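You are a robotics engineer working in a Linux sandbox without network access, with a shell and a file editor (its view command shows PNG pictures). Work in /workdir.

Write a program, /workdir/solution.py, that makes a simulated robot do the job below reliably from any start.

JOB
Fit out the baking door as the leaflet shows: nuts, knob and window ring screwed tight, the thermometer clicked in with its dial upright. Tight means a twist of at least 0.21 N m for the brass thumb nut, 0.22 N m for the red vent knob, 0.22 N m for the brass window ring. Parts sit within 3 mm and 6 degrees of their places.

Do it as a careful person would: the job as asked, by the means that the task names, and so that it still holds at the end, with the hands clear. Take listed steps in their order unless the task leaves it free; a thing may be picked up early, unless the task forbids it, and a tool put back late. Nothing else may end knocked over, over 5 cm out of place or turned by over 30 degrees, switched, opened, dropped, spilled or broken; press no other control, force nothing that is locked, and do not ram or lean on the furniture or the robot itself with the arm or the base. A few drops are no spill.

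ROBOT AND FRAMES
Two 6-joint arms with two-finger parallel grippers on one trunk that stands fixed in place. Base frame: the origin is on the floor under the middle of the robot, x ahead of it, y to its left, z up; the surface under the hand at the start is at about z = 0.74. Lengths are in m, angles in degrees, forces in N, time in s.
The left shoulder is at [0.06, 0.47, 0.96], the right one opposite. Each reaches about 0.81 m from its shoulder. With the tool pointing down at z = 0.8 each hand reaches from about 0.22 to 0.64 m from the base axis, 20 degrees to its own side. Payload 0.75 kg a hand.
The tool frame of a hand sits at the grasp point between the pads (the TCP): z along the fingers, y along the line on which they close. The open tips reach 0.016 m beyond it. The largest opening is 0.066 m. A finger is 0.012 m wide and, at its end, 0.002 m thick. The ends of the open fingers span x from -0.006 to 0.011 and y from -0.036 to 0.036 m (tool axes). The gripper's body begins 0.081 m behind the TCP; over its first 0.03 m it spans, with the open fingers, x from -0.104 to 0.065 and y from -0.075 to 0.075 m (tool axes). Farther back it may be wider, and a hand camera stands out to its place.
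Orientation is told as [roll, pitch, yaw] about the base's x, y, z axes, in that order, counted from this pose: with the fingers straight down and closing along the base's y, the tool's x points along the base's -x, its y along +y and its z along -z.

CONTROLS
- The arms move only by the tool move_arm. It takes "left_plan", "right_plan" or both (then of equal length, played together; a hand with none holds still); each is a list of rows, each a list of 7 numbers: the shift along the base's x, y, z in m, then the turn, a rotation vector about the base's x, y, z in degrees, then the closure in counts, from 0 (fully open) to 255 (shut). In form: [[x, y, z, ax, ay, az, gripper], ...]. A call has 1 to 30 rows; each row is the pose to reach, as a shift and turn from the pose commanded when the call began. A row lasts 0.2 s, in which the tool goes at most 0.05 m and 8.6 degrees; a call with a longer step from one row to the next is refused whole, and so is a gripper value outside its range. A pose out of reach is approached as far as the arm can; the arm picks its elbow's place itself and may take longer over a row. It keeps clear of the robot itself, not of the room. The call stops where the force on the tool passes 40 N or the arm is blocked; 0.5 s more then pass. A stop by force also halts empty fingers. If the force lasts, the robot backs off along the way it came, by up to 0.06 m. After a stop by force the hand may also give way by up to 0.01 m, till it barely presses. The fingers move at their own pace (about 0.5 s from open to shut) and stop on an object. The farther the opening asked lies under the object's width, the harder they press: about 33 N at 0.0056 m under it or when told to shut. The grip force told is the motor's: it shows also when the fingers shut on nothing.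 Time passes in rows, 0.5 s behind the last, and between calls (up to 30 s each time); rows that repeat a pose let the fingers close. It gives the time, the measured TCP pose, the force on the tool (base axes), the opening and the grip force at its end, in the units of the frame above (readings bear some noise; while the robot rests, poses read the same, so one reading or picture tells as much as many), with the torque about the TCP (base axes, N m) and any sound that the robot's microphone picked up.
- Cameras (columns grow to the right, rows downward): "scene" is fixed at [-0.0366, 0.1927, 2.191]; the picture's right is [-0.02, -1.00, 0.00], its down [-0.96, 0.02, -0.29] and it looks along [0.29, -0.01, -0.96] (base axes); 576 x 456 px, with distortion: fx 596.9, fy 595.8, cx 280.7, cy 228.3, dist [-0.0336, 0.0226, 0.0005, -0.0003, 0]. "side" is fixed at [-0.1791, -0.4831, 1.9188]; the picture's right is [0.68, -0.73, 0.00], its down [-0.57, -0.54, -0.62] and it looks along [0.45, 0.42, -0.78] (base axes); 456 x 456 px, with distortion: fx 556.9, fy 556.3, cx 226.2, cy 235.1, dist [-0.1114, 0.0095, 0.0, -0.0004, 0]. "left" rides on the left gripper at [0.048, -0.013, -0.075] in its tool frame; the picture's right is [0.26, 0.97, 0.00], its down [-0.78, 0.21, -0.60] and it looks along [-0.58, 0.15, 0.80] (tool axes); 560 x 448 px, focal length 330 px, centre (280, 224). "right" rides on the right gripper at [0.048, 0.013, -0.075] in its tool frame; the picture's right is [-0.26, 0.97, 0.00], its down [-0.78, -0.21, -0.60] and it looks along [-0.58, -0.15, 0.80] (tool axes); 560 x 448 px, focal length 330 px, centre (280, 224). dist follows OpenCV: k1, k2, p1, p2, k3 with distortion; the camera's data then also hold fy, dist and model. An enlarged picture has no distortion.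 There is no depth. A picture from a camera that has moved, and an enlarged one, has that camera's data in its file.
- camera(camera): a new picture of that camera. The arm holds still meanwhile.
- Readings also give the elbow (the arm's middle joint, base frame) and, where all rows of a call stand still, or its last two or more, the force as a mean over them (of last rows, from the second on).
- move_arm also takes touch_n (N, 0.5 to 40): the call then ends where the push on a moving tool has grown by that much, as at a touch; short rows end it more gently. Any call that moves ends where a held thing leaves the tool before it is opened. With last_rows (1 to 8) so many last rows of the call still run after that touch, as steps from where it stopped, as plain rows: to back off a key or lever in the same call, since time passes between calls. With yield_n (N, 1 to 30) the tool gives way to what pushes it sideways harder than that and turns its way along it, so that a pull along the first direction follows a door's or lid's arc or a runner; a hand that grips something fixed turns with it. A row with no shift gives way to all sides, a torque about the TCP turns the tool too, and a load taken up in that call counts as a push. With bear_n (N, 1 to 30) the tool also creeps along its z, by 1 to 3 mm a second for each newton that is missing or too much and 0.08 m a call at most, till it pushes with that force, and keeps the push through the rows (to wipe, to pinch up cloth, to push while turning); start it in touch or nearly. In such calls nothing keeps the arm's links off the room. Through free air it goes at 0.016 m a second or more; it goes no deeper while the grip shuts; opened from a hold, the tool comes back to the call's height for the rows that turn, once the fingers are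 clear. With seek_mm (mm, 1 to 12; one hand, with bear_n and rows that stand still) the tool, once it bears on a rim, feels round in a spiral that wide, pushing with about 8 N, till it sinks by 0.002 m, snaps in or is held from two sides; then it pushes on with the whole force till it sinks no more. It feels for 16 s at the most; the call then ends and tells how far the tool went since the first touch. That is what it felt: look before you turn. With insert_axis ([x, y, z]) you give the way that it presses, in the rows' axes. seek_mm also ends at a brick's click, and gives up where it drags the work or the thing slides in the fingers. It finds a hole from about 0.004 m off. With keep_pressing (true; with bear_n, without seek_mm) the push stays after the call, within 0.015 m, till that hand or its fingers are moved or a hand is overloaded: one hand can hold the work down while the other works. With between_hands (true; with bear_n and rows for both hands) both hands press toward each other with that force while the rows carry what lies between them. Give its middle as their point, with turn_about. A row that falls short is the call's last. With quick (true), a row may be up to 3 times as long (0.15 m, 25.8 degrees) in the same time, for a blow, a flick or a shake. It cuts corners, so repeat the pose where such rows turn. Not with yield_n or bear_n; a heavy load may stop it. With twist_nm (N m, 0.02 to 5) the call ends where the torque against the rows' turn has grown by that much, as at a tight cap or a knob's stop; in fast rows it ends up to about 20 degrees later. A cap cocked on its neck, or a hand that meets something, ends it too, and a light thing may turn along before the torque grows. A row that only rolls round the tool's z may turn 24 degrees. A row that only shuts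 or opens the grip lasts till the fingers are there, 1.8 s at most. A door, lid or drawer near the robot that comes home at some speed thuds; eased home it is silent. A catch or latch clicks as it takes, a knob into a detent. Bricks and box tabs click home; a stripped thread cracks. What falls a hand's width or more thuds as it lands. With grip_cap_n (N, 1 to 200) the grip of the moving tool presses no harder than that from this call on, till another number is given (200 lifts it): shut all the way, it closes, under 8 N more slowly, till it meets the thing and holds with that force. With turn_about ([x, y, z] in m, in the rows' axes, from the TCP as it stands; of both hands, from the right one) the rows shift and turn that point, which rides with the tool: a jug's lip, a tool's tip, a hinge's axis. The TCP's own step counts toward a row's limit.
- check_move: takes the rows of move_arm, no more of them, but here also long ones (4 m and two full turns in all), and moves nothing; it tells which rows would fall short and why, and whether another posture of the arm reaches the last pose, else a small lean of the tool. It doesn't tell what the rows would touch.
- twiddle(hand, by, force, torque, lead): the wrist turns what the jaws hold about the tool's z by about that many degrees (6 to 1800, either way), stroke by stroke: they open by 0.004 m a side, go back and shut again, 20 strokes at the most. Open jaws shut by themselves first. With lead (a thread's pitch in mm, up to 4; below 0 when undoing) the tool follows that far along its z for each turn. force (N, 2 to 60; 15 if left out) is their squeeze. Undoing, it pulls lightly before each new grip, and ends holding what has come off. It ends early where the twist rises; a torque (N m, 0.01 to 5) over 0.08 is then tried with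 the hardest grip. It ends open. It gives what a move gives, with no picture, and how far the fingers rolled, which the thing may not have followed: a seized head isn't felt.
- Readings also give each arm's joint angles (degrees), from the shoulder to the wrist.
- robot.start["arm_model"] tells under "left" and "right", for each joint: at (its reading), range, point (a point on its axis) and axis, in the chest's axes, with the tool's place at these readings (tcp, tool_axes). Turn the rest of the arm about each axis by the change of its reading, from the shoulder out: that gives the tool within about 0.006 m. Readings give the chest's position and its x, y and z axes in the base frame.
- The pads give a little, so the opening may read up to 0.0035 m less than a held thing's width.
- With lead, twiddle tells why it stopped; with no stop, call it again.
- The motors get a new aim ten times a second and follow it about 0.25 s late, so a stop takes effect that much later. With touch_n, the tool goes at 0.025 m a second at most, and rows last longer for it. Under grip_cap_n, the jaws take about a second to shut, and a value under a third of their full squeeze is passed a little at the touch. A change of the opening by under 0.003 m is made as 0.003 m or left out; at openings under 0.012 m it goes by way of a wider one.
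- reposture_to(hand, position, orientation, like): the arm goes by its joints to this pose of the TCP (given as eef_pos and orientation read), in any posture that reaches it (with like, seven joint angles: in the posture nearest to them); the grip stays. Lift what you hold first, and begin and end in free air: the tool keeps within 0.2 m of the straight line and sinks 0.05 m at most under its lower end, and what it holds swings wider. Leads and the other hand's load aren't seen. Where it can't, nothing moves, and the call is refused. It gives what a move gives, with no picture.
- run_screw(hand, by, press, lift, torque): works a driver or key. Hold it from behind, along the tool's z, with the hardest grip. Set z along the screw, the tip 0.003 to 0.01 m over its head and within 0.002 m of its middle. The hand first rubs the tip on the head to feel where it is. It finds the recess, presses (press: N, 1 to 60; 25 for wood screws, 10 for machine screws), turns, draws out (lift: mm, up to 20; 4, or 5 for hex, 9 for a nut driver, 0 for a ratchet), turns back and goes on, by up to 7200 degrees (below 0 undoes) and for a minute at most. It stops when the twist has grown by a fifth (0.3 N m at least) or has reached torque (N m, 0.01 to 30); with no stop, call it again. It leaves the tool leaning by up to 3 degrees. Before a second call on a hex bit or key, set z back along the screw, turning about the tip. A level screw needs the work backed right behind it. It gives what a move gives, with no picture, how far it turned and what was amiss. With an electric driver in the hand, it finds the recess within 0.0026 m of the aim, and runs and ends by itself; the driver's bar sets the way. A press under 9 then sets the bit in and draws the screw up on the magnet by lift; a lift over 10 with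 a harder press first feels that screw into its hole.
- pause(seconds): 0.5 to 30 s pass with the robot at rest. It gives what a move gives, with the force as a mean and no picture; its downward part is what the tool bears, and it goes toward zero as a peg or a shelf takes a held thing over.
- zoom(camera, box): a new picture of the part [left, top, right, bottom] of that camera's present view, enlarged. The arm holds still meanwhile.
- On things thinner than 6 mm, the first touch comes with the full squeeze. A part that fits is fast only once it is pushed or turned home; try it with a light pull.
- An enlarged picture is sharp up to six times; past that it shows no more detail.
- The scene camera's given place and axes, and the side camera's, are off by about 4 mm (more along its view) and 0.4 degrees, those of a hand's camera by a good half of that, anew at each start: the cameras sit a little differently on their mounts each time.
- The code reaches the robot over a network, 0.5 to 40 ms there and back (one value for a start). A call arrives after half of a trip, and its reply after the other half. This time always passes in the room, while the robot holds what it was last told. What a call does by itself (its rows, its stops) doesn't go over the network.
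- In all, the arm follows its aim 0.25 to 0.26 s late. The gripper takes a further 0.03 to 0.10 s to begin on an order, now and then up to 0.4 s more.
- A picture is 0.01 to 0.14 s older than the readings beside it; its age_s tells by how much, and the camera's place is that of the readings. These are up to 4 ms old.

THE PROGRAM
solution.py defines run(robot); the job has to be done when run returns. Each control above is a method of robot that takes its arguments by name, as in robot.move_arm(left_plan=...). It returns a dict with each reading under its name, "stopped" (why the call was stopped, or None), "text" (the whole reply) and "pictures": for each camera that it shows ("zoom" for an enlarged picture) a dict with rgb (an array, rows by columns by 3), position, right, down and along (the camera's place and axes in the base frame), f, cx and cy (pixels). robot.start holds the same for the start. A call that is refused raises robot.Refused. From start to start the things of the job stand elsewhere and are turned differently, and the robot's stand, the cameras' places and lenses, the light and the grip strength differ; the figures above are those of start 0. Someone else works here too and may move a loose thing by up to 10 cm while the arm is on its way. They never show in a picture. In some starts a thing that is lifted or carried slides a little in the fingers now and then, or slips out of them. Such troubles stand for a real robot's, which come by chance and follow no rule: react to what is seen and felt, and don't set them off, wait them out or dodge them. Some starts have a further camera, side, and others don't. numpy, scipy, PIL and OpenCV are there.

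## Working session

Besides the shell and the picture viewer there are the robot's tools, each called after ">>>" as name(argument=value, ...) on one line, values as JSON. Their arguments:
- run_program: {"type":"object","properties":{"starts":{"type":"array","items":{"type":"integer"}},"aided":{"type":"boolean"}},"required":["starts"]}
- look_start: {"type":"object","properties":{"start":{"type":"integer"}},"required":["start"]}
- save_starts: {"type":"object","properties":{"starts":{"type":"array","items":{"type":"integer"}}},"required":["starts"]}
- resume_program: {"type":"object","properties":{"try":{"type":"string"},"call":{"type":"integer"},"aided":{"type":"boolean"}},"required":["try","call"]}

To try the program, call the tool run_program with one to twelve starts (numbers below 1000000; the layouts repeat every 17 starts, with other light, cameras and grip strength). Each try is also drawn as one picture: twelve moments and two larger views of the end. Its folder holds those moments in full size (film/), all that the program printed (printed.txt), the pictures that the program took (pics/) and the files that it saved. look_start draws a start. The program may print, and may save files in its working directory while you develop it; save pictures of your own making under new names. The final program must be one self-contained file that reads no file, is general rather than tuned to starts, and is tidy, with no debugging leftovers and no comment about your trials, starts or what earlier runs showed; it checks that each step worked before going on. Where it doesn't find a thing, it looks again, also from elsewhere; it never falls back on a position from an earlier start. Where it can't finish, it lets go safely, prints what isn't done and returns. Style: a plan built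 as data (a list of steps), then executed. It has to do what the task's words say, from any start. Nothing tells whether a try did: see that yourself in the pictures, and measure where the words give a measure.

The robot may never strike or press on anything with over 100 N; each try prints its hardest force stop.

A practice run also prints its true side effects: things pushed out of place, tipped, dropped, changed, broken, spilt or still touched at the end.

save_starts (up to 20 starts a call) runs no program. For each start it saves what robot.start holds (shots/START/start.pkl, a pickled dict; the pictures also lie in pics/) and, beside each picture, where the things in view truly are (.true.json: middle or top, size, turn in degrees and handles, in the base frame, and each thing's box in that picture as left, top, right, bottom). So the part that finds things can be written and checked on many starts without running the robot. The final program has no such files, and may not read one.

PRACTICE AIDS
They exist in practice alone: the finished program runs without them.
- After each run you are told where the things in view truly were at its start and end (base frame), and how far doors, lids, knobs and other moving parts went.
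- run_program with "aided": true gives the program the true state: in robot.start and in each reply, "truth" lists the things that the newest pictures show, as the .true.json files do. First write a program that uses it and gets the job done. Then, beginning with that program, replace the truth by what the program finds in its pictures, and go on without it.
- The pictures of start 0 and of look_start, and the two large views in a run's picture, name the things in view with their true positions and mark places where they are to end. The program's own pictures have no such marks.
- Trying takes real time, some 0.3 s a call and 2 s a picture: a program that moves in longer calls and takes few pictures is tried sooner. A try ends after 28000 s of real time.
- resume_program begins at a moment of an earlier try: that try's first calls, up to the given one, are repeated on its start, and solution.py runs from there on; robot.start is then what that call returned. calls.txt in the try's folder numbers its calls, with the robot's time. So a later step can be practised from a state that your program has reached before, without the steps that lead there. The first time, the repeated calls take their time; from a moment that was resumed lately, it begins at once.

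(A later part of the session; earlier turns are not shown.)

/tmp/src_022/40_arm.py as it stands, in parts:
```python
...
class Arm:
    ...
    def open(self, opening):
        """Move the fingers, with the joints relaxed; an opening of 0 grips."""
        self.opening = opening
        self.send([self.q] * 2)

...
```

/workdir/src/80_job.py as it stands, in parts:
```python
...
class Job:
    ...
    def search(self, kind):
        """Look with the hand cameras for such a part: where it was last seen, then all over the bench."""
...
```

View /tmp/m.png

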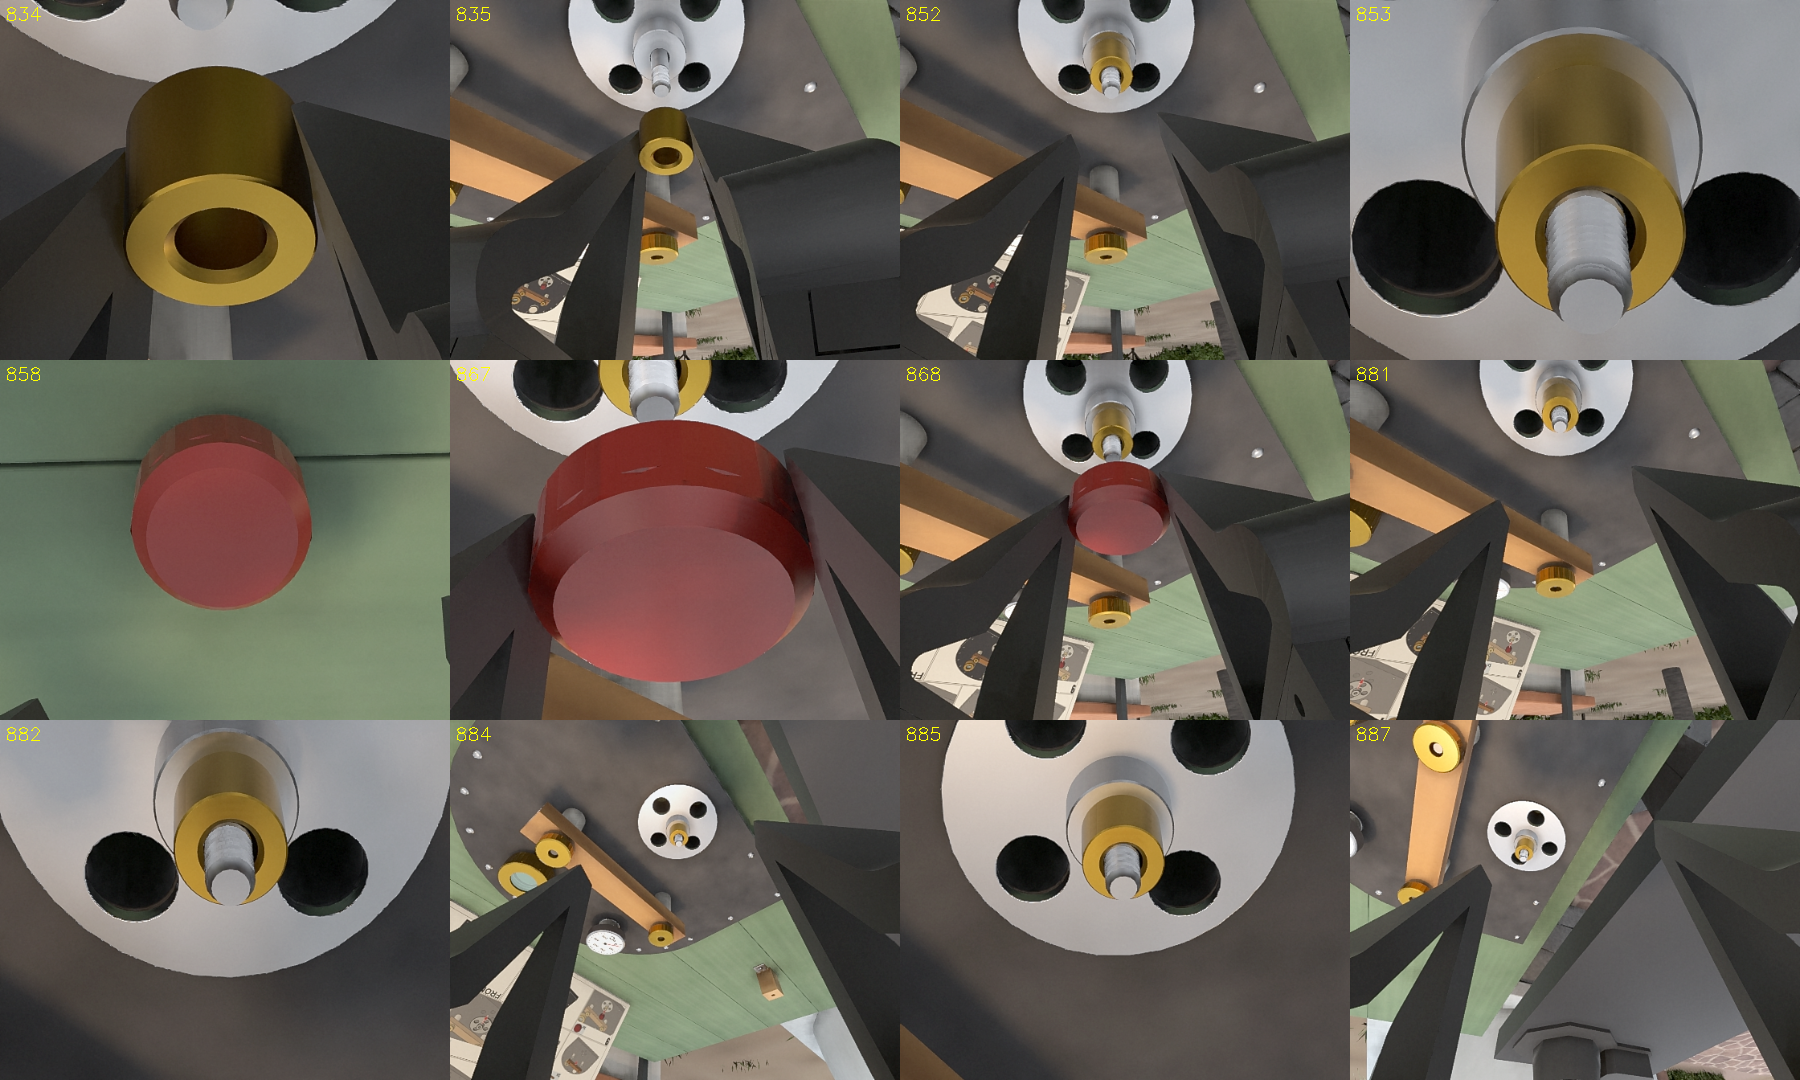

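```bash
cd /workdir; python3 - <<'E'
import glob,re
for f in sorted(glob.glob('runs/0*/dev.txt')):
    if int(f[5:8])<16: continue
    step=None;buf=[]
    L=open(f).read().split('\n')
    for i,l in enumerate(L):
        if '=====' in l: step=l.split('=====')[1].strip()
        if 'lowered' in l and step and ('nut' in step or 'knob' in step) and step.startswith('fit'):
            j=i-1;sl=[];pr=0
            while 'settle' not in L[j]:
                if 'slide' in L[j]: sl.append(L[j])
                if 'press' in L[j]: pr+=1
                j-=1
            se=re.search(r'settle (\[.*?\]) (\[.*?\])',L[j])
            nxt=[x for x in L[i:i+12] if 'seated' in x][:1]
            print(f[5:-8],step[4:14],l.split('] ',1)[1][:75],'| n',len(sl),pr,'settle',se.group(1),nxt[0].split()[-2:] if nxt else '')
E
```

```text
016_start51 vent knob  lowered 7.8 miss [ 0.71  1.34 -7.79] [ 0.58 -0.15 -0.18] | n 4 1 settle [-0.4  -0.08 -1.6 ] ['108.0,', '0)]']
016_start53 vent knob  lowered 8.4 miss [ 1.    0.82 -8.44] [-0.11 -0.12  0.27] | n 4 1 settle [-0.35  0.15 -0.62] ['169.0,', '0)]']
016_start57 vent knob  lowered 8.2 miss [ 0.11  0.13 -8.24] [ 0.28  0.03 -0.32] | n 3 0 settle [ 0.25 -0.33 -0.07] ['128.0,', '0)]']
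016_start58 left thumb lowered 8.0 miss [-0.3  -0.38 -8.  ] [ 0.1  -0.14 -0.04] | n 4 0 settle [-0.15 -0.42  0.76] ['-24.0,', '0)]']
016_start58 right thum lowered 7.3 miss [-0.89  0.32 -7.33] [ 0.    0.14 -0.05] | n 4 0 settle [0.33 0.08 1.9 ] ['-113.0,', '0)]']
016_start58 vent knob  lowered 9.5 miss [-0.51 -0.74 -9.52] [-0.21  0.11 -0.15] | n 3 0 settle [-0.12  0.2   0.87] ['131.0,', '0)]']
016_start61 vent knob  lowered 8.3 miss [ 1.13  0.33 -8.28] [-0.07  0.05 -0.33] | n 4 1 settle [-0.15  0.26 -0.22] ['-15.0,', '0)]']
016_start63 left thumb lowered 8.4 miss [ 0.12  0.18 -8.37] [ 0.17 -0.02  0.46] | n 4 0 settle [-0.15  0.11  0.01] ['88.0,', '0)]']
016_start63 right thum lowered 8.0 miss [-0.69  0.87 -8.04] [0.35 0.11 0.07] | n 4 0 settle [-0.24 -0.35 -0.29] ['164.0,', '0)]']
016_start63 vent knob  lowered 9.3 miss [ 0.22 -0.06 -9.28] [ 0.1   0.13 -0.48] | n 3 1 settle [1.19 0.29 2.61] ['-141.0,', '0)]']
016_start64 vent knob  lowered 8.9 miss [ 0.3   0.25 -8.93] [ 0.17 -0.04  0.31] | n 4 0 settle [ 0.05 -0.22 -0.31] ['179.0,', '0)]']
016_start65 vent knob  lowered 8.5 miss [ 0.56  0.05 -8.51] [-0.99  0.21  0.31] | n 4 0 settle [ 0.13 -0.14 -0.28] ['54.0,', '0)]']
016_start71 left thumb lowered 8.0 miss [-0.42 -0.12 -7.95] [-0.18  0.05 -0.06] | n 4 0 settle [-0.48 -0.05 -0.37] ['50.0,', '0)]']
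016_start71 right thum lowered 7.4 miss [-1.2   0.87 -7.42] [0.09 0.41 0.09] | n 4 0 settle [ 0.16 -0.32  0.16] ['157.0,', '0)]']
016_start71 vent knob  lowered 7.9 miss [ 0.34  0.14 -7.91] [-0.26  0.17 -0.33] | n 4 1 settle [-0.32  0.01  1.03] ['76.0,', '0)]']
017_start68 left thumb lowered 8.1 miss [-0.27 -0.09 -8.1 ] [0.02 0.04 0.2 ] | n 4 0 settle [ 0.33 -0.17 -0.73] ['33.0,', '0)]']
017_start68 right thum lowered 8.6 miss [-0.46  0.14 -8.56] [0.69 0.41 0.01] | n 4 0 settle [-0.04  0.21 -0.98] ['20.0,', '0)]']
017_start68 vent knob  lowered 10.3 miss [ -0.02   0.61 -10.26] [-0.68  0.56 -0.26] | n 3 0 settle [-0.09 -0.09  0.84] ['-147.0,', '0)]']
017_start69 left thumb lowered 8.0 miss [-0.07  0.15 -8.01] [ 0.02  0.13 -0.16] | n 4 0 settle [-0.42 -0.67  0.43] ['132.0,', '0)]']
017_start69 right thum lowered 7.2 miss [-2.04  2.17 -7.23] [0.65 0.88 0.02] | n 3 1 settle [-1.56 -0.87  1.68] ['89.0,', '0)]']
017_start69 vent knob  lowered 8.1 miss [ 0.14  1.01 -8.09] [ 0.37 -0.09  0.11] | n 3 0 settle [-0.27  1.57  4.79] ['59.0,', '0)]']
017_start70 left thumb lowered 7.9 miss [-1.14  1.19 -7.86] [ 0.46  0.18 -0.44] | n 4 0 settle [0.32 0.06 0.38] ['59.0,', '0)]']
017_start70 right thum lowered 8.4 miss [-0.28  0.86 -8.38] [ 0.24  0.2  -0.08] | n 4 0 settle [ 0.01  0.07 -0.48] ['48.0,', '0)]']
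017_start70 vent knob  lowered 7.2 miss [ 0.15 -0.38 -7.18] [-0.41  0.4  -0.17] | n 4 1 settle [-0.01 -0.18  0.38] ['172.0,', '0)]']
017_start72 left thumb lowered 8.7 miss [ 0.29  0.25 -8.7 ] [0.23 0.2  0.41] | n 4 0 settle [-0.14 -0.15 -0.34] ['145.0,', '0)]']
017_start72 right thum lowered 7.7 miss [-0.11  1.1  -7.67] [0.57 0.43 0.1 ] | n 4 0 settle [-0.05  0.09  1.07] ['-79.0,', '0)]']
017_start72 vent knob  lowered 8.3 miss [ 0.56 -0.15 -8.3 ] [-0.33  0.06  0.18] | n 4 0 settle [-0.31  0.35  0.69] ['-90.0,', '0)]']
017_start75 left thumb lowered 7.9 miss [-0.05  0.2  -7.94] [ 0.26 -0.06  0.26] | n 4 0 settle [ 0.34 -0.08  0.23] ['-68.0,', '0)]']
017_start75 right thum lowered 8.1 miss [ 0.08  0.13 -8.12] [0.19 0.21 0.7 ] | n 4 0 settle [-0.1   0.31 -0.96] ['-165.0,', '0)]']
017_start75 vent knob  lowered 8.4 miss [-0.06 -0.28 -8.42] [-0.23  0.19 -0.36] | n 4 1 settle [-0.1   0.03 -0.64] ['133.0,', '0)]']
017_start77 left thumb lowered 8.1 miss [-0.29  0.69 -8.05] [ 0.11 -0.01  0.21] | n 4 0 settle [-0.23 -0.31  0.44] ['-155.0,', '0)]']
017_start77 right thum lowered 8.5 miss [-0.1   0.57 -8.48] [ 0.07 -0.2  -0.18] | n 4 0 settle [ 0.16  0.2  -0.61] ['133.0,', '0)]']
017_start77 vent knob  lowered 8.1 miss [ 1.2   0.97 -8.11] [ 0.51 -0.4   0.18] | n 3 0 settle [1.25 0.51 1.57] ['-52.0,', '0)]']
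017_start78 left thumb lowered 8.4 miss [ 0.26  0.11 -8.38] [ 0.06 -0.22  0.22] | n 4 0 settle [ 0.36  0.13 -1.31] ['-48.0,', '0)]']
017_start78 right thum lowered 7.6 miss [-0.11  0.2  -7.58] [-0.03  0.11  0.01] | n 4 0 settle [-0.01 -0.28  0.5 ] ['-77.0,', '0)]']
017_start78 vent knob  lowered 8.5 miss [ 1.24  0.24 -8.51] [-0.02 -0.06  0.21] | n 4 0 settle [-0.77  0.1   0.64] ['-16.0,', '0)]']
017_start79 left thumb lowered 8.3 miss [ 0.2   0.13 -8.32] [0.24 0.21 0.14] | n 4 0 settle [-0.3  -0.08 -0.02] ['45.0,', '0)]']
017_start79 right thum lowered 7.9 miss [-0.41  0.55 -7.89] [0.44 0.34 0.13] | n 4 0 settle [-0.26  0.21  0.37] ['32.0,', '0)]']
017_start79 vent knob  lowered 8.5 miss [ 0.48  0.8  -8.5 ] [-0.02 -0.07  0.03] | n 4 0 settle [-0.16 -0.05  0.19] ['27.0,', '0)]']
017_start80 left thumb lowered 8.0 miss [-0.57  0.18 -7.98] [0.34 0.23 0.01] | n 4 0 settle [0.15 0.13 0.35] ['88.0,', '0)]']
017_start80 right thum lowered 10.4 miss [ -0.59   0.89 -10.38] [ 0.59  0.17 -0.03] | n 5 2 settle [-0.04 -0.3  -0.39] ['165.0,', '0)]']
017_start80 vent knob  lowered 8.5 miss [ 0.63  1.17 -8.47] [0.13 0.09 0.38] | n 4 0 settle [ 1.38  0.41 -1.  ] ['-143.0,', '0)]']
017_start82 left thumb lowered 8.3 miss [ 0.21  0.12 -8.26] [ 0.07  0.08 -0.07] | n 4 0 settle [0.06 0.09 0.11] ['166.0,', '0)]']
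017_start82 right thum lowered 8.2 miss [ 0.15  0.48 -8.2 ] [ 0.06 -0.06  0.12] | n 4 0 settle [-0.18 -0.38  0.58] ['97.0,', '0)]']
017_start82 vent knob  lowered 8.2 miss [-0.09  0.07 -8.15] [-1.49  1.02 -0.48] | n 4 1 settle [ 0.15 -0.23  0.46] ['73.0,', '0)]']
017_start83 left thumb lowered 7.7 miss [-0.1   0.19 -7.71] [ 0.07 -0.12 -0.14] | n 4 0 settle [ 0.25 -0.04  0.07] ['-152.0,', '0)]']
017_start83 right thum lowered -3.6 miss [-0.34  0.16  3.6 ] [ 0.04 -0.06 -0.62] | n 6 0 settle [0.84 0.14 0.48] ['110.0,', '180)]']
017_start83 vent knob  lowered 7.9 miss [-0.71 -1.3  -7.86] [-0.64  0.52  0.3 ] | n 4 1 settle [ 0.04 -0.06  0.2 ] ['161.0,', '0)]']
017_start88 left thumb lowered 7.0 miss [-0.25  0.8  -7.03] [ 0.37 -0.11  0.37] | n 4 0 settle [ 0.4  -0.09 -0.46] ['50.0,', '0)]']
017_start88 right thum lowered 8.2 miss [ 0.07 -0.07 -8.19] [-0.27  0.01  0.22] | n 4 0 settle [-0.26  0.17 -0.7 ] ['155.0,', '0)]']
017_start88 vent knob  lowered 7.5 miss [-0.11 -0.34 -7.54] [-0.29  0.38 -0.31] | n 4 1 settle [ 0.03  0.4  -0.44] ['77.0,', '0)]']
018_start68 left thumb lowered -0.4 miss [-1.63  0.12  0.39] [ 0.11 -0.44  0.2 ] | n 3 0 settle [-1.36  0.36 -0.23] 
018_start68 left thumb lowered 8.0 miss [-0.83  0.1  -7.98] [ 0.18  0.23 -0.34] | n 4 0 settle [-0.    0.29  0.49] ['3.0,', '0)]']
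018_start68 vent knob  lowered 9.8 miss [-0.71 -1.19 -9.83] [-0.82  0.36  0.09] | n 3 0 settle [-0.98  0.64  0.07] ['87.0,', '0)]']
019_start89 right thum lowered 8.0 miss [-0.38  0.82 -7.99] [ 0.23  0.05 -0.28] | n 4 0 settle [-0.1   0.17 -0.08] ['145.0,', '0)]']
019_start89 vent knob  lowered -0.1 miss [-1.43 -2.49  0.08] [-0.22  0.12  0.07] | n 2 0 settle [-1.14 -0.41  1.15] 
019_start89 vent knob  lowered 0.5 miss [-0.16 -0.08 -0.51] [ 0.25  0.35 -0.19] | n 3 0 settle [ 0.96 -1.11 -1.22] 
019_start89 vent knob  lowered 8.1 miss [-1.11 -0.64 -8.07] [-0.19  0.08  0.15] | n 4 0 settle [-0.21 -0.27  0.43] ['34.0,', '0)]']
019_start91 right thum lowered 7.8 miss [-0.43 -0.22 -7.84] [ 0.2  -0.27  0.07] | n 4 0 settle [-1.23  0.71 -1.18] ['90.0,', '0)]']
019_start91 vent knob  lowered 0.4 miss [-0.73 -3.13 -0.39] [-0.87  0.63 -0.13] | n 3 0 settle [-0.11 -0.19 -0.66] 
019_start91 vent knob  lowered 1.1 miss [-1.8   1.28 -1.05] [ 0.35  0.46 -0.11] | n 3 0 settle [-0.23  0.55 -0.05] 
019_start91 vent knob  lowered 7.7 miss [-1.32 -0.39 -7.74] [-0.04  0.09 -0.19] | n 4 0 settle [0.11 0.01 0.24] ['-55.0,', '0)]']
019_start94 right thum lowered 7.8 miss [-0.49 -0.14 -7.79] [0.22 0.09 0.26] | n 4 0 settle [ 0.21  0.11 -0.79] ['158.0,', '0)]']
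019_start94 vent knob  lowered 8.0 miss [-0.44 -1.63 -8.02] [-0.14  0.42 -0.19] | n 4 0 settle [-0.4  -0.14 -0.3 ] ['175.0,', '0)]']
019_start96 right thum lowered 8.6 miss [-0.25  0.14 -8.62] [-0.16  0.18  0.25] | n 4 0 settle [ 1.03 -1.6   1.28] ['59.0,', '0)]']
019_start96 left thumb lowered 1.1 miss [-2.63  1.13 -1.13] [0.66 0.22 0.23] | n 2 0 settle [-1.11 -0.01  0.34] 
019_start96 left thumb lowered 8.2 miss [-0.46  0.26 -8.21] [-0.07  0.06  0.04] | n 4 0 settle [ 0.23 -0.17  0.87] ['95.0,', '0)]']
019_start96 vent knob  lowered -0.3 miss [-1.95 -2.19  0.27] [-0.6   0.47 -0.08] | n 3 0 settle [-0.47 -0.08  1.02] 
019_start96 vent knob  lowered 10.5 miss [ -1.11  -1.01 -10.46] [-0.53 -0.39  0.69] | n 5 1 settle [-0.21 -0.16 -1.62] ['-87.0,', '0)]']
020_start85 left thumb lowered -0.6 miss [-1.11 -0.2   0.63] [ 0.17 -0.29  0.35] | n 3 0 settle [-0.77  0.48 -0.08] 
020_start85 left thumb lowered 7.6 miss [-1.33  0.03 -7.62] [0.1  0.31 0.1 ] | n 4 1 settle [ 0.12 -0.32 -0.05] ['-32.0,', '0)]']
020_start85 right thum lowered 8.2 miss [-0.75  0.24 -8.17] [ 0.25 -0.   -0.26] | n 4 0 settle [-0.59  0.38  0.1 ] ['-32.0,', '0)]']
020_start90 vent knob  lowered 7.9 miss [ 0.24 -1.69 -7.93] [-0.32  0.29  0.01] | n 4 0 settle [0.07 0.33 0.59] ['-166.0,', '0)]']
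020_start90 left thumb lowered 7.9 miss [-0.34 -0.62 -7.94] [ 0.12  0.15 -0.13] | n 4 0 settle [0.27 0.46 0.32] ['-33.0,', '0)]']
020_start90 right thum lowered 7.2 miss [-0.87 -0.46 -7.16] [ 0.11 -0.07  0.27] | n 4 0 settle [-1.33  0.1  -2.33] ['-33.0,', '0)]']
```

```bash
cd /workdir; grep -h "seated" runs/01[6-9]*/dev.txt runs/020*/dev.txt | grep -v locate | sed 's/^\[[0-9 ]*\] //' | awk '{ok=$(NF-1); $NF=""; $(NF-1)=""; print $0, ok}' | sort | uniq -c; cat src/30_shapes.py | sed -n 1,161p
```

```text
      1 seated bush   False
     27 seated bush   True
      5 seated collar   False
     25 seated collar   True
     15 seated handle bar   True
     21 seated left spacer   True
     34 seated left thumb nut   True
     20 seated right spacer   True
      2 seated right thumb nut   False
     36 seated right thumb nut   True
      3 seated sight glass   False
     20 seated sight glass   True
     12 seated thermometer   False
     85 seated thermometer   True
     25 seated vent disc   True
      4 seated vent knob   False
     47 seated vent knob   True
      5 seated window ring   False
     30 seated window ring   True


# ---------------------------------------------------------------------------------- the things' shapes

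TABLE = 0.740


def ring_of(radius, height, count=16):
    angles = np.arange(count) * 2 * np.pi / count
    return np.c_[radius * np.cos(angles), radius * np.sin(angles), np.full(count, height)]


def rectangle(x0, x1, y0, y1, z):
    return np.array([(x, y, z) for x, y in ((x0, y0), (x1, y0), (x1, y1), (x0, y1))], float) * MM


class Shape:
    """A solid that stands on its own z = 0; hulls are convex bodies that together make it up."""
    hidden = -1.0

    def sunk(self, depth):
        """The solid as it shows when it stands this deep in a socket."""
        shown = copy(self)
        shown.hidden = depth - 0.1 * MM
        return shown

    def visible(self, outline, eye):
        """The part of the outline that the solid itself does not hide from the eye."""
        outline = outline.only(outline.points[:, 2] > self.hidden)
        toward = eye - outline.points
        toward /= np.linalg.norm(toward, axis=1, keepdims=True)
        steps = MM * np.r_[0.8, 1.3, np.arange(2, 60, 2)]
        return outline.only(~self.contains(outline.points[:, None] + steps[:, None] * toward[:, None]).any(1))


class Turned(Shape):
    """A round part, given by its profile (radius, height in mm) from under it round to its top."""

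    def __init__(self, *profile, holes=()):
        self.profile = np.array(profile, float) * MM
        self.holes = [np.array(hole) * MM for hole in holes]
        self.radius, self.height = self.profile.max(0)
        self.section = np.zeros((360, 240), np.uint8)
        cv2.fillPoly(self.section, [np.round(self.profile / MM * 5 + [0, 5]).astype(np.int32)], 1)
        self.section = cv2.erode(self.section, np.ones((3, 3), np.uint8))
        self.walls = [(a, b) for a, b in zip(self.profile, self.profile[1:]) if b[1] > a[1]]
        self.hulls = [np.vstack([ring_of(*a), ring_of(*b)]) for a, b in self.walls]

    def contains(self, points):
        column = np.minimum(np.hypot(points[..., 0], points[..., 1]) / MM * 5 + 0.5, 239).astype(int)
        return self.section[np.clip(points[..., 2] / MM * 5 + 5.5, 0, 359).astype(int), column] > 0

    def outline(self, eye):
        outline = Outline()
        for radius, height in self.profile[self.profile[:, 0] > MM]:
            outline += Outline.circle(height * UP, radius, int(14 + 1.6 * radius / MM))
        for x, y, z, radius in self.holes:
            outline += Outline.circle([x, y, z], radius, 20)
        for (r0, z0), (r1, z1) in self.walls:
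            cosine = (r0 + (r1 - r0) * (eye[2] - z0) / (z1 - z0)) / max(norm(eye[:2]), 1e-6)
            if z1 - z0 > 3 * MM and abs(cosine) < 0.95:
                for side in (-1, 1):
                    out = rot_z(heading(eye) + side * np.degrees(np.arccos(cosine)))[:, 0]
                    outline += Outline.line(r0 * out + z0 * UP, r1 * out + z1 * UP, int(2 + 0.4 * (z1 - z0) / MM))
        return self.visible(outline, eye)


class Block(Shape):
    """A box of this size (mm), long along its x, with upright holes (x, radius) through it."""

    def __init__(self, size, holes=()):
        self.size = np.array(size) * MM
        self.holes = [np.array(hole) * MM for hole in holes]
        self.radius, self.height = norm(self.size[:2]) / 2, self.size[2]
        x, y, z = size[0] / 2, size[1] / 2, size[2]
        self.hulls = [np.vstack([rectangle(-x, x, -y, y, 0), rectangle(-x, x, -y, y, z)])]

    def contains(self, points):
        return (np.abs(points - self.height / 2 * UP) < self.size / 2 - 0.2 * MM).all(-1)

    def outline(self, eye):
        corners, outline = self.hulls[0], Outline()
        for k in range(4):
            for a, b in ((k, (k + 1) % 4), (k + 4, (k + 1) % 4 + 4), (k, k + 4)):
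                length = norm(corners[a] - corners[b]) / MM
                outline += Outline.line(corners[a], corners[b], int(2 * np.sqrt(length)))
        for x, radius in self.holes:
            for z in (0, self.height):
                outline += Outline.circle([x, 0, z], radius, 16)
        return self.visible(outline, eye)


class Door:
    """The door, in its own frame: origin under its middle on the table, x toward the arch."""
    TOP = 32 * MM
    WINDOW = np.array([80, -65, 44]) * MM
    SOCKET = np.array([80, 65, 36]) * MM
    STUDS = np.array([[-15, 75, 32], [-15, -75, 32]]) * MM
    VENT = np.array([-100, 0, 32]) * MM
    NECK_TOP, STUD_TOP, VENT_TOP = 47.8 * MM, 102.8 * MM, 79 * MM
    ARCH = np.radians(np.arange(0, 181, 18))
    RIVETS = MM * np.array([(x, side * y, 32.5) for x, y in ((-146, 90), (-146, 171), (-70, 171)) for side in (1, -1)]
                           + [(5 + 141 * np.sin(a), 171 * np.cos(a), 32.5) for a in ARCH])

    def __init__(self):
        angles = np.radians(np.arange(0, 181, 4.5))
        arch = np.c_[4.5 + 155.4 * np.sin(angles), -185 * np.cos(angles), np.full(len(angles), 32)]
        self.rim = MM * np.vstack([arch, [(-160, 185, 32), (-160, -185, 32)]])
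        self.outline = Outline()
        for a, b in zip(self.rim, np.roll(self.rim, -1, 0)):
            self.outline += Outline.line(a, b, int(1 + norm(b - a) / 0.015))
        for rivet in self.RIVETS:
            self.outline += Outline.circle(rivet, 3.45 * MM, 10, 1, 0.6)
        for angle in range(0, 360, 90):
            self.outline += Outline.circle(self.VENT + rot_z(angle) @ [28 * MM, 0, 0.3 * MM], 9.2 * MM, 14, -1)
        self.outline += Outline.circle(self.WINDOW + 3.6 * MM * UP, 23.05 * MM, 32, 1)
        self.outline += Outline.circle(self.WINDOW, 14.2 * MM, 20, -1)
        self.outline += Outline.circle(self.SOCKET + 0.2 * MM * UP, 15.1 * MM, 28, 1)
        posts = [(*stud[:2], 4 * MM, self.STUD_TOP) for stud in self.STUDS]
        posts += [(*self.VENT[:2], 4 * MM, self.VENT_TOP)]
        for x, y, _, top in posts:
            self.outline += Outline.circle([x, y, top - 0.3 * MM], 2.95 * MM, 10)
        posts += [(*self.WINDOW[:2], 23 * MM, self.NECK_TOP), (*self.SOCKET[:2], 15 * MM, self.SOCKET[2])]
        self.hulls = [self.rim] + [np.vstack([ring_of(radius, self.TOP), ring_of(radius, top)]) + [x, y, 0]
                                   for x, y, radius, top in posts]

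    def level(self, door, place):
        """The height of what lies under this place: the door's face or the table."""
        inside = cv2.pointPolygonTest(np.float32(self.rim[:, :2]), tuple(door.local(place)[:2]), False) > 0
        return TABLE + self.TOP * inside


DOOR = Door()


class Hand:
    """The gripper in its tool frame."""
    FINGER = np.vstack([rectangle(-2, 8.3, -0.3, 2.7, 16.6), rectangle(-30, 24, 7.7, 36, -62)])
    CARRIAGE = np.vstack([rectangle(-31, 32, 8, 40, -50), rectangle(-31, 32, 8, 40, -81)])
    BODY = [np.vstack([rectangle(*span, near), rectangle(*span, far)]) for span, near, far in (
        ((-38, 38, -75, 75), -81, -115), ((-104, -38, -24, 24), -81, -125),
        ((30, 66, -30, 30), -69, -115), ((-45, 45, -40, 40), -115, -235))]
    EDGES = (((-1.63, -0.2, 16.57), (-18.47, 4.49, -30), 14), ((8.02, -0.2, 16.5), (-1.63, -0.2, 16.57), 5),
             ((14.42, 15.91, -15), (8.02, 2.51, 16.5), 14))

    @staticmethod
    def both(points, width):
        """The points of one finger, for the two fingers at this opening."""
        return [(points + [0, width / 2, 0]) * [1, side, 1] for side in (-1, 1)]

    @classmethod
    def jaws(cls, width):
        return cls.both(cls.FINGER, width) + cls.both(cls.CARRIAGE, width)

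    @classmethod
    def outline(cls, width):
        outline = Outline()
        for a, b, count in cls.EDGES:
            for sign, (start, end) in zip((1, -1), cls.both(np.array([a, b]) * MM, width)):
                outline += Outline.line(start + 0.12 * (end - start), end - 0.12 * (end - start), count, sign)
        return outline
```

```bash
cd /workdir; python3 - <<'E'
import glob,re
for r,key,val in (('016_start58','knob','9.5'),('017_start68','knob','10.3'),('017_start80','right thumb','10.4'),('018_start68','knob','9.8'),('019_start96','knob','10.5'),('017_start83','right thumb','-3.6')):
    L=open(f'runs/{r}/dev.txt').read().split('\n');step=''
    for i,l in enumerate(L):
        if '=====' in l: step=l
        if 'lowered '+val in l and key in step:
            j=i
            while '] put' not in L[j]: j-=1
            print('#####',r)
            for x in L[j:i+9]:
                if 'swing' in x or 'glide' in x: continue
                print(re.sub(r'array|np.float64|\s+(?=\s)','',x)[:210])
E
```

```text
##### 016_start58
[447 812] put [-100. 0. 66.] yaw 60 tilt 0
[451 819] refine sight_held vent knob share 0.81 n 67 sc 0.60 d [-0.07 0.04 0.28 -0.02 0.41 -0.02] tilt 0.6 T [(([-98., 2., 108.]), 128.0, 2)]
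[452 819] door right True [-0.15 0.23 0.21 0.06 -0.02 0.03]
[459 832] settle [-0.12 0.2 0.87] [ 0.05 -0.03 -0.12] q [63. 38. 74. 1. 65. 5.]
[460 833] slide [-0.06 0.1 -4. ] went [-0.02 0.01 -2.89 0. 0. 0.01] F [2.8 2.3 3. ]
[461 834] slide [-0.05 0.1 -4. ] went [ 0.18 0.31 -1.4 0.09 -0.05 0.01] F [1.4 0.3 9.2]
[462 835] slide [-0.15 -0.08 -4. ] went [ 0.17 0.51 -2.31 0.17 -0.1 0.01] F [ 2.2 1.9 12.2]
[462 835] lowered 9.5 miss [-0.51 -0.74 -9.52] [-0.21 0.11 -0.15]
[463 836] open 50 w 49.7 0.0 went [-0.98 -1.41 -1.77 -0.25 0.16 0. ]
[465 837] door right True [-0.17 -0.09 -0.7 0.09 0.04 0.01]
[466 837] locate sight_seated vent knob share 0.88 n 96 sc 0.46 d [-0.41 -0.67 -0.1 -0. 0.07 0. ] tilt 0.1 T [(([-100., 0., 84.]), 131.0, 0)]
[466 837] seated vent knob True 9.4
[466 837] ===== screw vent knob 0 real 3427
[466 837] turning right 215 0 300
##### 017_start68
[772 1300] put [-100. -0. 66.] yaw 90 tilt 0
[776 1307] refine sight_held vent knob share 0.95 n 62 sc 0.49 d [-0.51 -1.38 -0.07 0.07 0.51 -0.36] tilt 0.4 T [(([-99., -1., 107.]), -147.0, 1)]
[777 1307] door right True [ 0.41 0.17 0.27 0.01 -0.02 -0.03]
[781 1314] settle [-0.09 -0.09 0.84] [-0.96 0.74 -0.34] q [ 70. 56. 47. 5. 39. -15.]
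[782 1315] slide [-0.04 -0.05 -4. ] went [ 0. -0.89 -5.67 -0.28 0.19 -0.08] F [-1.6 -5.1 4.3]
[783 1316] slide [-0.01 0.46 -4. ] went [ 0. 0.1 -0.1 -0. -0. -0. ] F [ -4.4 -14. 8. ]
[784 1317] slide [-0.01 0.41 -4. ] went [ 0. 0.2 -0.1 -0. -0. -0. ] F [ -4.3 -15.2 11.3]
[784 1317] lowered 10.3 miss [ -0.02 0.61 -10.26] [-0.68 0.56 -0.26]
[785 1318] open 50 w 49.6 0.0 went [-0.58 -1. -5.96 -0.4 0.04 0. ]
[787 1319] door right True [-0.49 -0.16 -0.46 -0.06 0.06 0.03]
[788 1319] locate sight_seated vent knob share 0.81 n 68 sc 0.59 d [-0.13 -0.25 -2.11 0.2 -0.03 -0. ] tilt 0.2 T [(([-100., 0., 84.]), -147.0, 0)]
[788 1319] seated vent knob True 8.1
[788 1319] ===== screw vent knob 0 real 5474
[788 1319] turning left 95 0 300
##### 017_start80
[583 1067] put [-15. -75. 90.] yaw 75 tilt 0
[586 1075] refine sight_held thumb nut share 0.76 n 55 sc 0.41 d [ 0.17 -0.03 -0.26 -0.04 0. 0.02] tilt 0.1 T [(([-15., 75., 98.]), 52.0, 0), (([-14., -76., 130.]), 163.0, 0)]
[586 1075] locate sight_held thumb nut share 0.75 n 54 sc 0.38 d [ 0.16 -0.01 -0.24 -0.03 0.01 0.02] tilt 0.1 T [(([-15., 75., 98.]), 52.0, 0), (([-14., -76., 130.]), 163.0, 0)]
[587 1075] door left True [-0.15 0.15 -0.28 0.01 0.02 -0.02]
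[591 1084] settle [-0.04 -0.3 -0.39] [-0.08 -0.07 0.3 ] q [-53. 30. 86. -6. 40. 13.]
[592 1085] slide [-0.02 -0.15 -4. ] went [ 0.28 -0.11 -4.2 -0. 0. 0.09] F [ 1.7 -2.5 3.6]
[593 1086] slide [-0.16 -0.1 -4. ] went [-0.22 -0.4 -2.19 -0.18 -0.09 -0.11] F [ 1.5 -2. 7. ]
[594 1087] slide [-0.07 0.14 -4. ] went [ 0.2 -0.1 -0.1 -0.09 -0.05 -0. ] F [-1.5 2.4 14.4]
[595 1088] press 3 went [-0.01 -0.01 -0.19 -0.01 0. 0.3 ] tip z 840.7 F [-2.1 4.4 16.9]
[597 1090] slide [-0.17 0.28 -4. ] went [0. 0. 0. 0. 0. 0.] F [-3.5 6.3 13.9]
[598 1092] press 6 went [ 0.19 -0.11 -0.29 -0.1 -0.04 0.3 ] tip z 840.5 F [-4.1 6. 17.1]
[600 1094] slide [-0.28 0.41 -4. ] went [-0.01 0. -0.09 -0.17 -0.09 -0.1 ] F [-2. 3.7 16. ]
[600 1094] lowered 10.4 miss [ -0.59 0.89 -10.38] [ 0.59 0.17 -0.03]
[601 1094] open 44 w 44.2 0.0 went [-0.31 -0.1 -3.11 0.04 0.13 0.06]
[603 1096] door left True [ 0.03 0.04 0.02 0.01 -0. 0. ]
[604 1096] locate sight_seated thumb nut share 0.76 n 84 sc 0.55 d [-0.24 -0.03 -2.52 -0.02 -0.05 -0. ] tilt 0.1 T [(([-15., 75., 98.]), 52.0, 0), (([-15., -75., 105.]), 165.0, 0)]
[604 1096] seated right thumb nut True 7.9
[604 1096] ===== screw right thumb nut 0 real 4507
[604 1096] turning left 100 0 300
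##### 018_start68
[236 481] put [-100. -0. 66.] yaw 75 tilt 0
[240 488] refine sight_held vent knob share 0.46 n 30 sc 0.59 d [-0.25 -0.55 -0.54 -1.62 0.55 -0.08] tilt 1.5 T [(([-99., 1., 109.]), -123.0, 180)]
[240 488] locate sight_held vent knob share 0.52 n 33 sc 0.50 d [-0.32 -0.83 0.57 1.29 -0.48 0.09] tilt 1.6 T [(([-99., 1., 109.]), -123.0, 180)]
[241 488] door right True [ 0.57 -0.46 -0.04 0.02 -0.02 -0.04]
[248 501] settle [-0.98 0.64 0.07] [-0.53 0.25 0.05] q [ 70. 55. 49. 6. 37. -15.]
[249 502] slide [-0.49 0.32 -4. ] went [ 0.11 -0.08 -4.98 -0.2 0.02 -0.1 ] F [1.6 3.3 3.5]
[250 503] slide [-0.55 0.41 -4. ] went [-0.51 0.07 -2.3 0. 0. 0.01] F [ -4.7 -15.4 4.6]
[251 504] slide [-0.29 0.37 -4. ] went [ 0.07 1.73 0.15 0.49 -0.14 0.05] F [-1.3 -4.9 4.6]
[251 504] lowered 9.8 miss [-0.71 -1.19 -9.83] [-0.82 0.36 0.09]
[252 505] open 50 w 50.4 0.1 went [ 0.61 0.82 0.59 0.09 -0.09 -0.06]
[254 506] door right True [-0.55 0.17 -0.13 -0.03 0.07 0.05]
[255 506] locate sight_seated vent knob share 0.15 n 10 sc 0.43 d [-0.06 2.11 -7.15 -0.01 0. 0. ] tilt 0.0 T [(([-85., 43., 43.]), 87.0, 0)]
[255 506] seated vent knob False 9.8
[257 510] door right True [ 0.04 -0.1 -0. -0. -0.03 -0.01]
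[258 510] locate sight_seated vent knob share 0.30 n 33 sc 0.66 d [-1.49 1.45 -0.93 -0.01 -0. -0. ] tilt 0.0 T [(([-85., 43., 43.]), 87.0, 0)]
##### 019_start96
[454 868] put [-100. 0. 66.] yaw 135 tilt 0
[459 881] refine sight_held vent knob share 0.52 n 44 sc 0.59 d [ 0.37 0.02 0.86 0.23 0.27 -0.13] tilt 0.9 T [(([-101., -1., 107.]), -86.0, 1)]
[459 881] locate sight_held vent knob share 0.94 n 78 sc 0.51 d [ 0.19 -0.05 1.12 0.42 -0.73 -0.1 ] tilt 0.8 T [(([-101., -1., 107.]), -86.0, 1)]
[460 881] door right True [ 0.65 -1.12 -0.59 -0.03 -0.26 -0.32]
[463 887] settle [-0.21 -0.16 -1.62] [-0.11 -0.49 0.2 ] q [ 72. 52. 65. -65. 47. 95.]
[464 888] slide [-0.1 -0.08 -4. ] went [-0.57 -0.22 -4.6 -0.08 0.08 -0.08] F [ -3.5 -13. 1.8]
[465 888] slide [ 0.2 0.05 -4. ] went [ 0.11 0.49 -3.21 0.09 -0.08 0.09] F [ -3.8 -11.1 3. ]
[466 889] slide [ 0.13 -0.22 -4. ] went [ 0.59 0.42 -0.08 0.29 -0.34 -0.14] F [-1. -2.8 4.5]
[467 890] slide [-0.23 -0.47 -4. ] went [ 0.2 0.2 -0.1 0.09 -0.08 -0.01] F [-4.5 -7.6 9.2]
[468 892] press 3 went [ 0.31 -0.23 -0.21 -0.14 0.27 -0.09] tip z 816.5 F [ -4.9 -13.3 10.9]
[470 894] slide [-0.56 -0.48 -4. ] went [ 0. -0. 0. 0.17 0.05 -0.15] F [ -6.4 -13.9 8.9]
[470 894] lowered 10.5 miss [ -1.11 -1.01 -10.46] [-0.53 -0.39 0.69]
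[471 895] open 50 w 50.3 0.1 went [-0.77 -0.64 -3.92 -0.17 0.37 -0.09]
[473 896] door right True [ 0.08 0.06 -0.14 0.01 0.06 0. ]
[474 896] locate sight_seated vent knob share 0.92 n 55 sc 0.38 d [-0.15 -0.09 -1.98 0.02 -0.14 -0. ] tilt 0.1 T [(([-100., 0., 84.]), -87.0, 0)]
[474 896] seated vent knob True 8.5
[474 896] ===== drop bush 0 real 2424
[474 896] take bush right 30 32 0 [ 660.63 -160.28 740. ] tilt 0
##### 017_start83
[803 1285] put [-15. -75. 90.] yaw -45 tilt 0
[806 1290] refine sight_held thumb nut share 0.58 n 44 sc 0.65 d [ 0.26 -0.46 -1.37 0.67 0.46 0.03] tilt 0.8 T [(([-15., 75., 98.]), -89.0, 0), (([-14., -77., 136.]), 110.0, 180)]
[806 1290] locate sight_held thumb nut share 0.57 n 43 sc 0.45 d [ 0.6 -0.85 -1.81 0.4 0.3 0.03] tilt 0.5 T [(([-15., 75., 98.]), -89.0, 0), (([-14., -77., 136.]), 110.0, 180)]
[807 1290] door left None [0. 0. 0. 0. 0. 0.]
[814 1302] settle [0.84 0.14 0.48] [-0.21 -0.24 -0.54] q [-54. 48. 53. -2. 59. -1.]
[815 1303] slide [ 0.42 0.07 -4. ] went [ 1.18 -0.53 -3.43 -0.16 -0.12 -0. ] F [ 0.7 -2.4 2.9]
[816 1304] slide [-0.19 0.37 -4. ] went [-0.03 0.78 -3.98 0.08 0.07 -0.01] F [ 2.1 -2.1 2.5]
[817 1305] slide [-0.17 -0.04 -4. ] went [-0.33 0.29 -5.17 0.16 0.13 -0. ] F [-0.9 1.4 3.3]
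[818 1306] slide [ 0.02 -0.21 -4. ] went [ 0.19 -0.33 -3.54 -0.23 -0.19 0.1 ] F [ 0.8 -2.2 3.3]
[819 1307] slide [-0.12 -0. -4. ] went [-0.22 0.19 -3.28 0.07 0.07 -0.1 ] F [ 0.9 -1.7 3. ]
[820 1308] slide [ 0.01 -0.11 -4. ] went [ 0.3 -0.31 -0.73 -0.15 -0.13 0.1 ] F [-2.1 3.2 7.3]
[820 1308] lowered -3.6 miss [-0.34 0.16 3.6 ] [ 0.04 -0.06 -0.62]
[821 1309] open 44 w 43.7 0.0 went [-0.71 -1.01 1. -0.12 0.15 -0.17]
[823 1310] door left True [-0.01 0.01 -0.09 0. 0.01 0.01]
[824 1310] locate sight_seated thumb nut share 0.39 n 45 sc 0.65 d [-0.73 1.28 2.93 0.01 0. -0. ] tilt 0.0 T [(([-15., 75., 98.]), -89.0, 0), (([-14., -75., 98.]), 110.0, 180)]
[824 1310] seated right thumb nut False -3.6
[826 1313] door left True [ 0.05 0.25 0.03 0.02 -0.01 0.01]
[827 1313] locate sight_seated thumb nut share 0.57 n 67 sc 0.57 d [-0.77 1.24 2.69 0.03 -0.03 0. ] tilt 0.0 T [(([-15., 75., 98.]), -89.0, 0), (([-14., -75., 98.]), 110.0, 180)]
```

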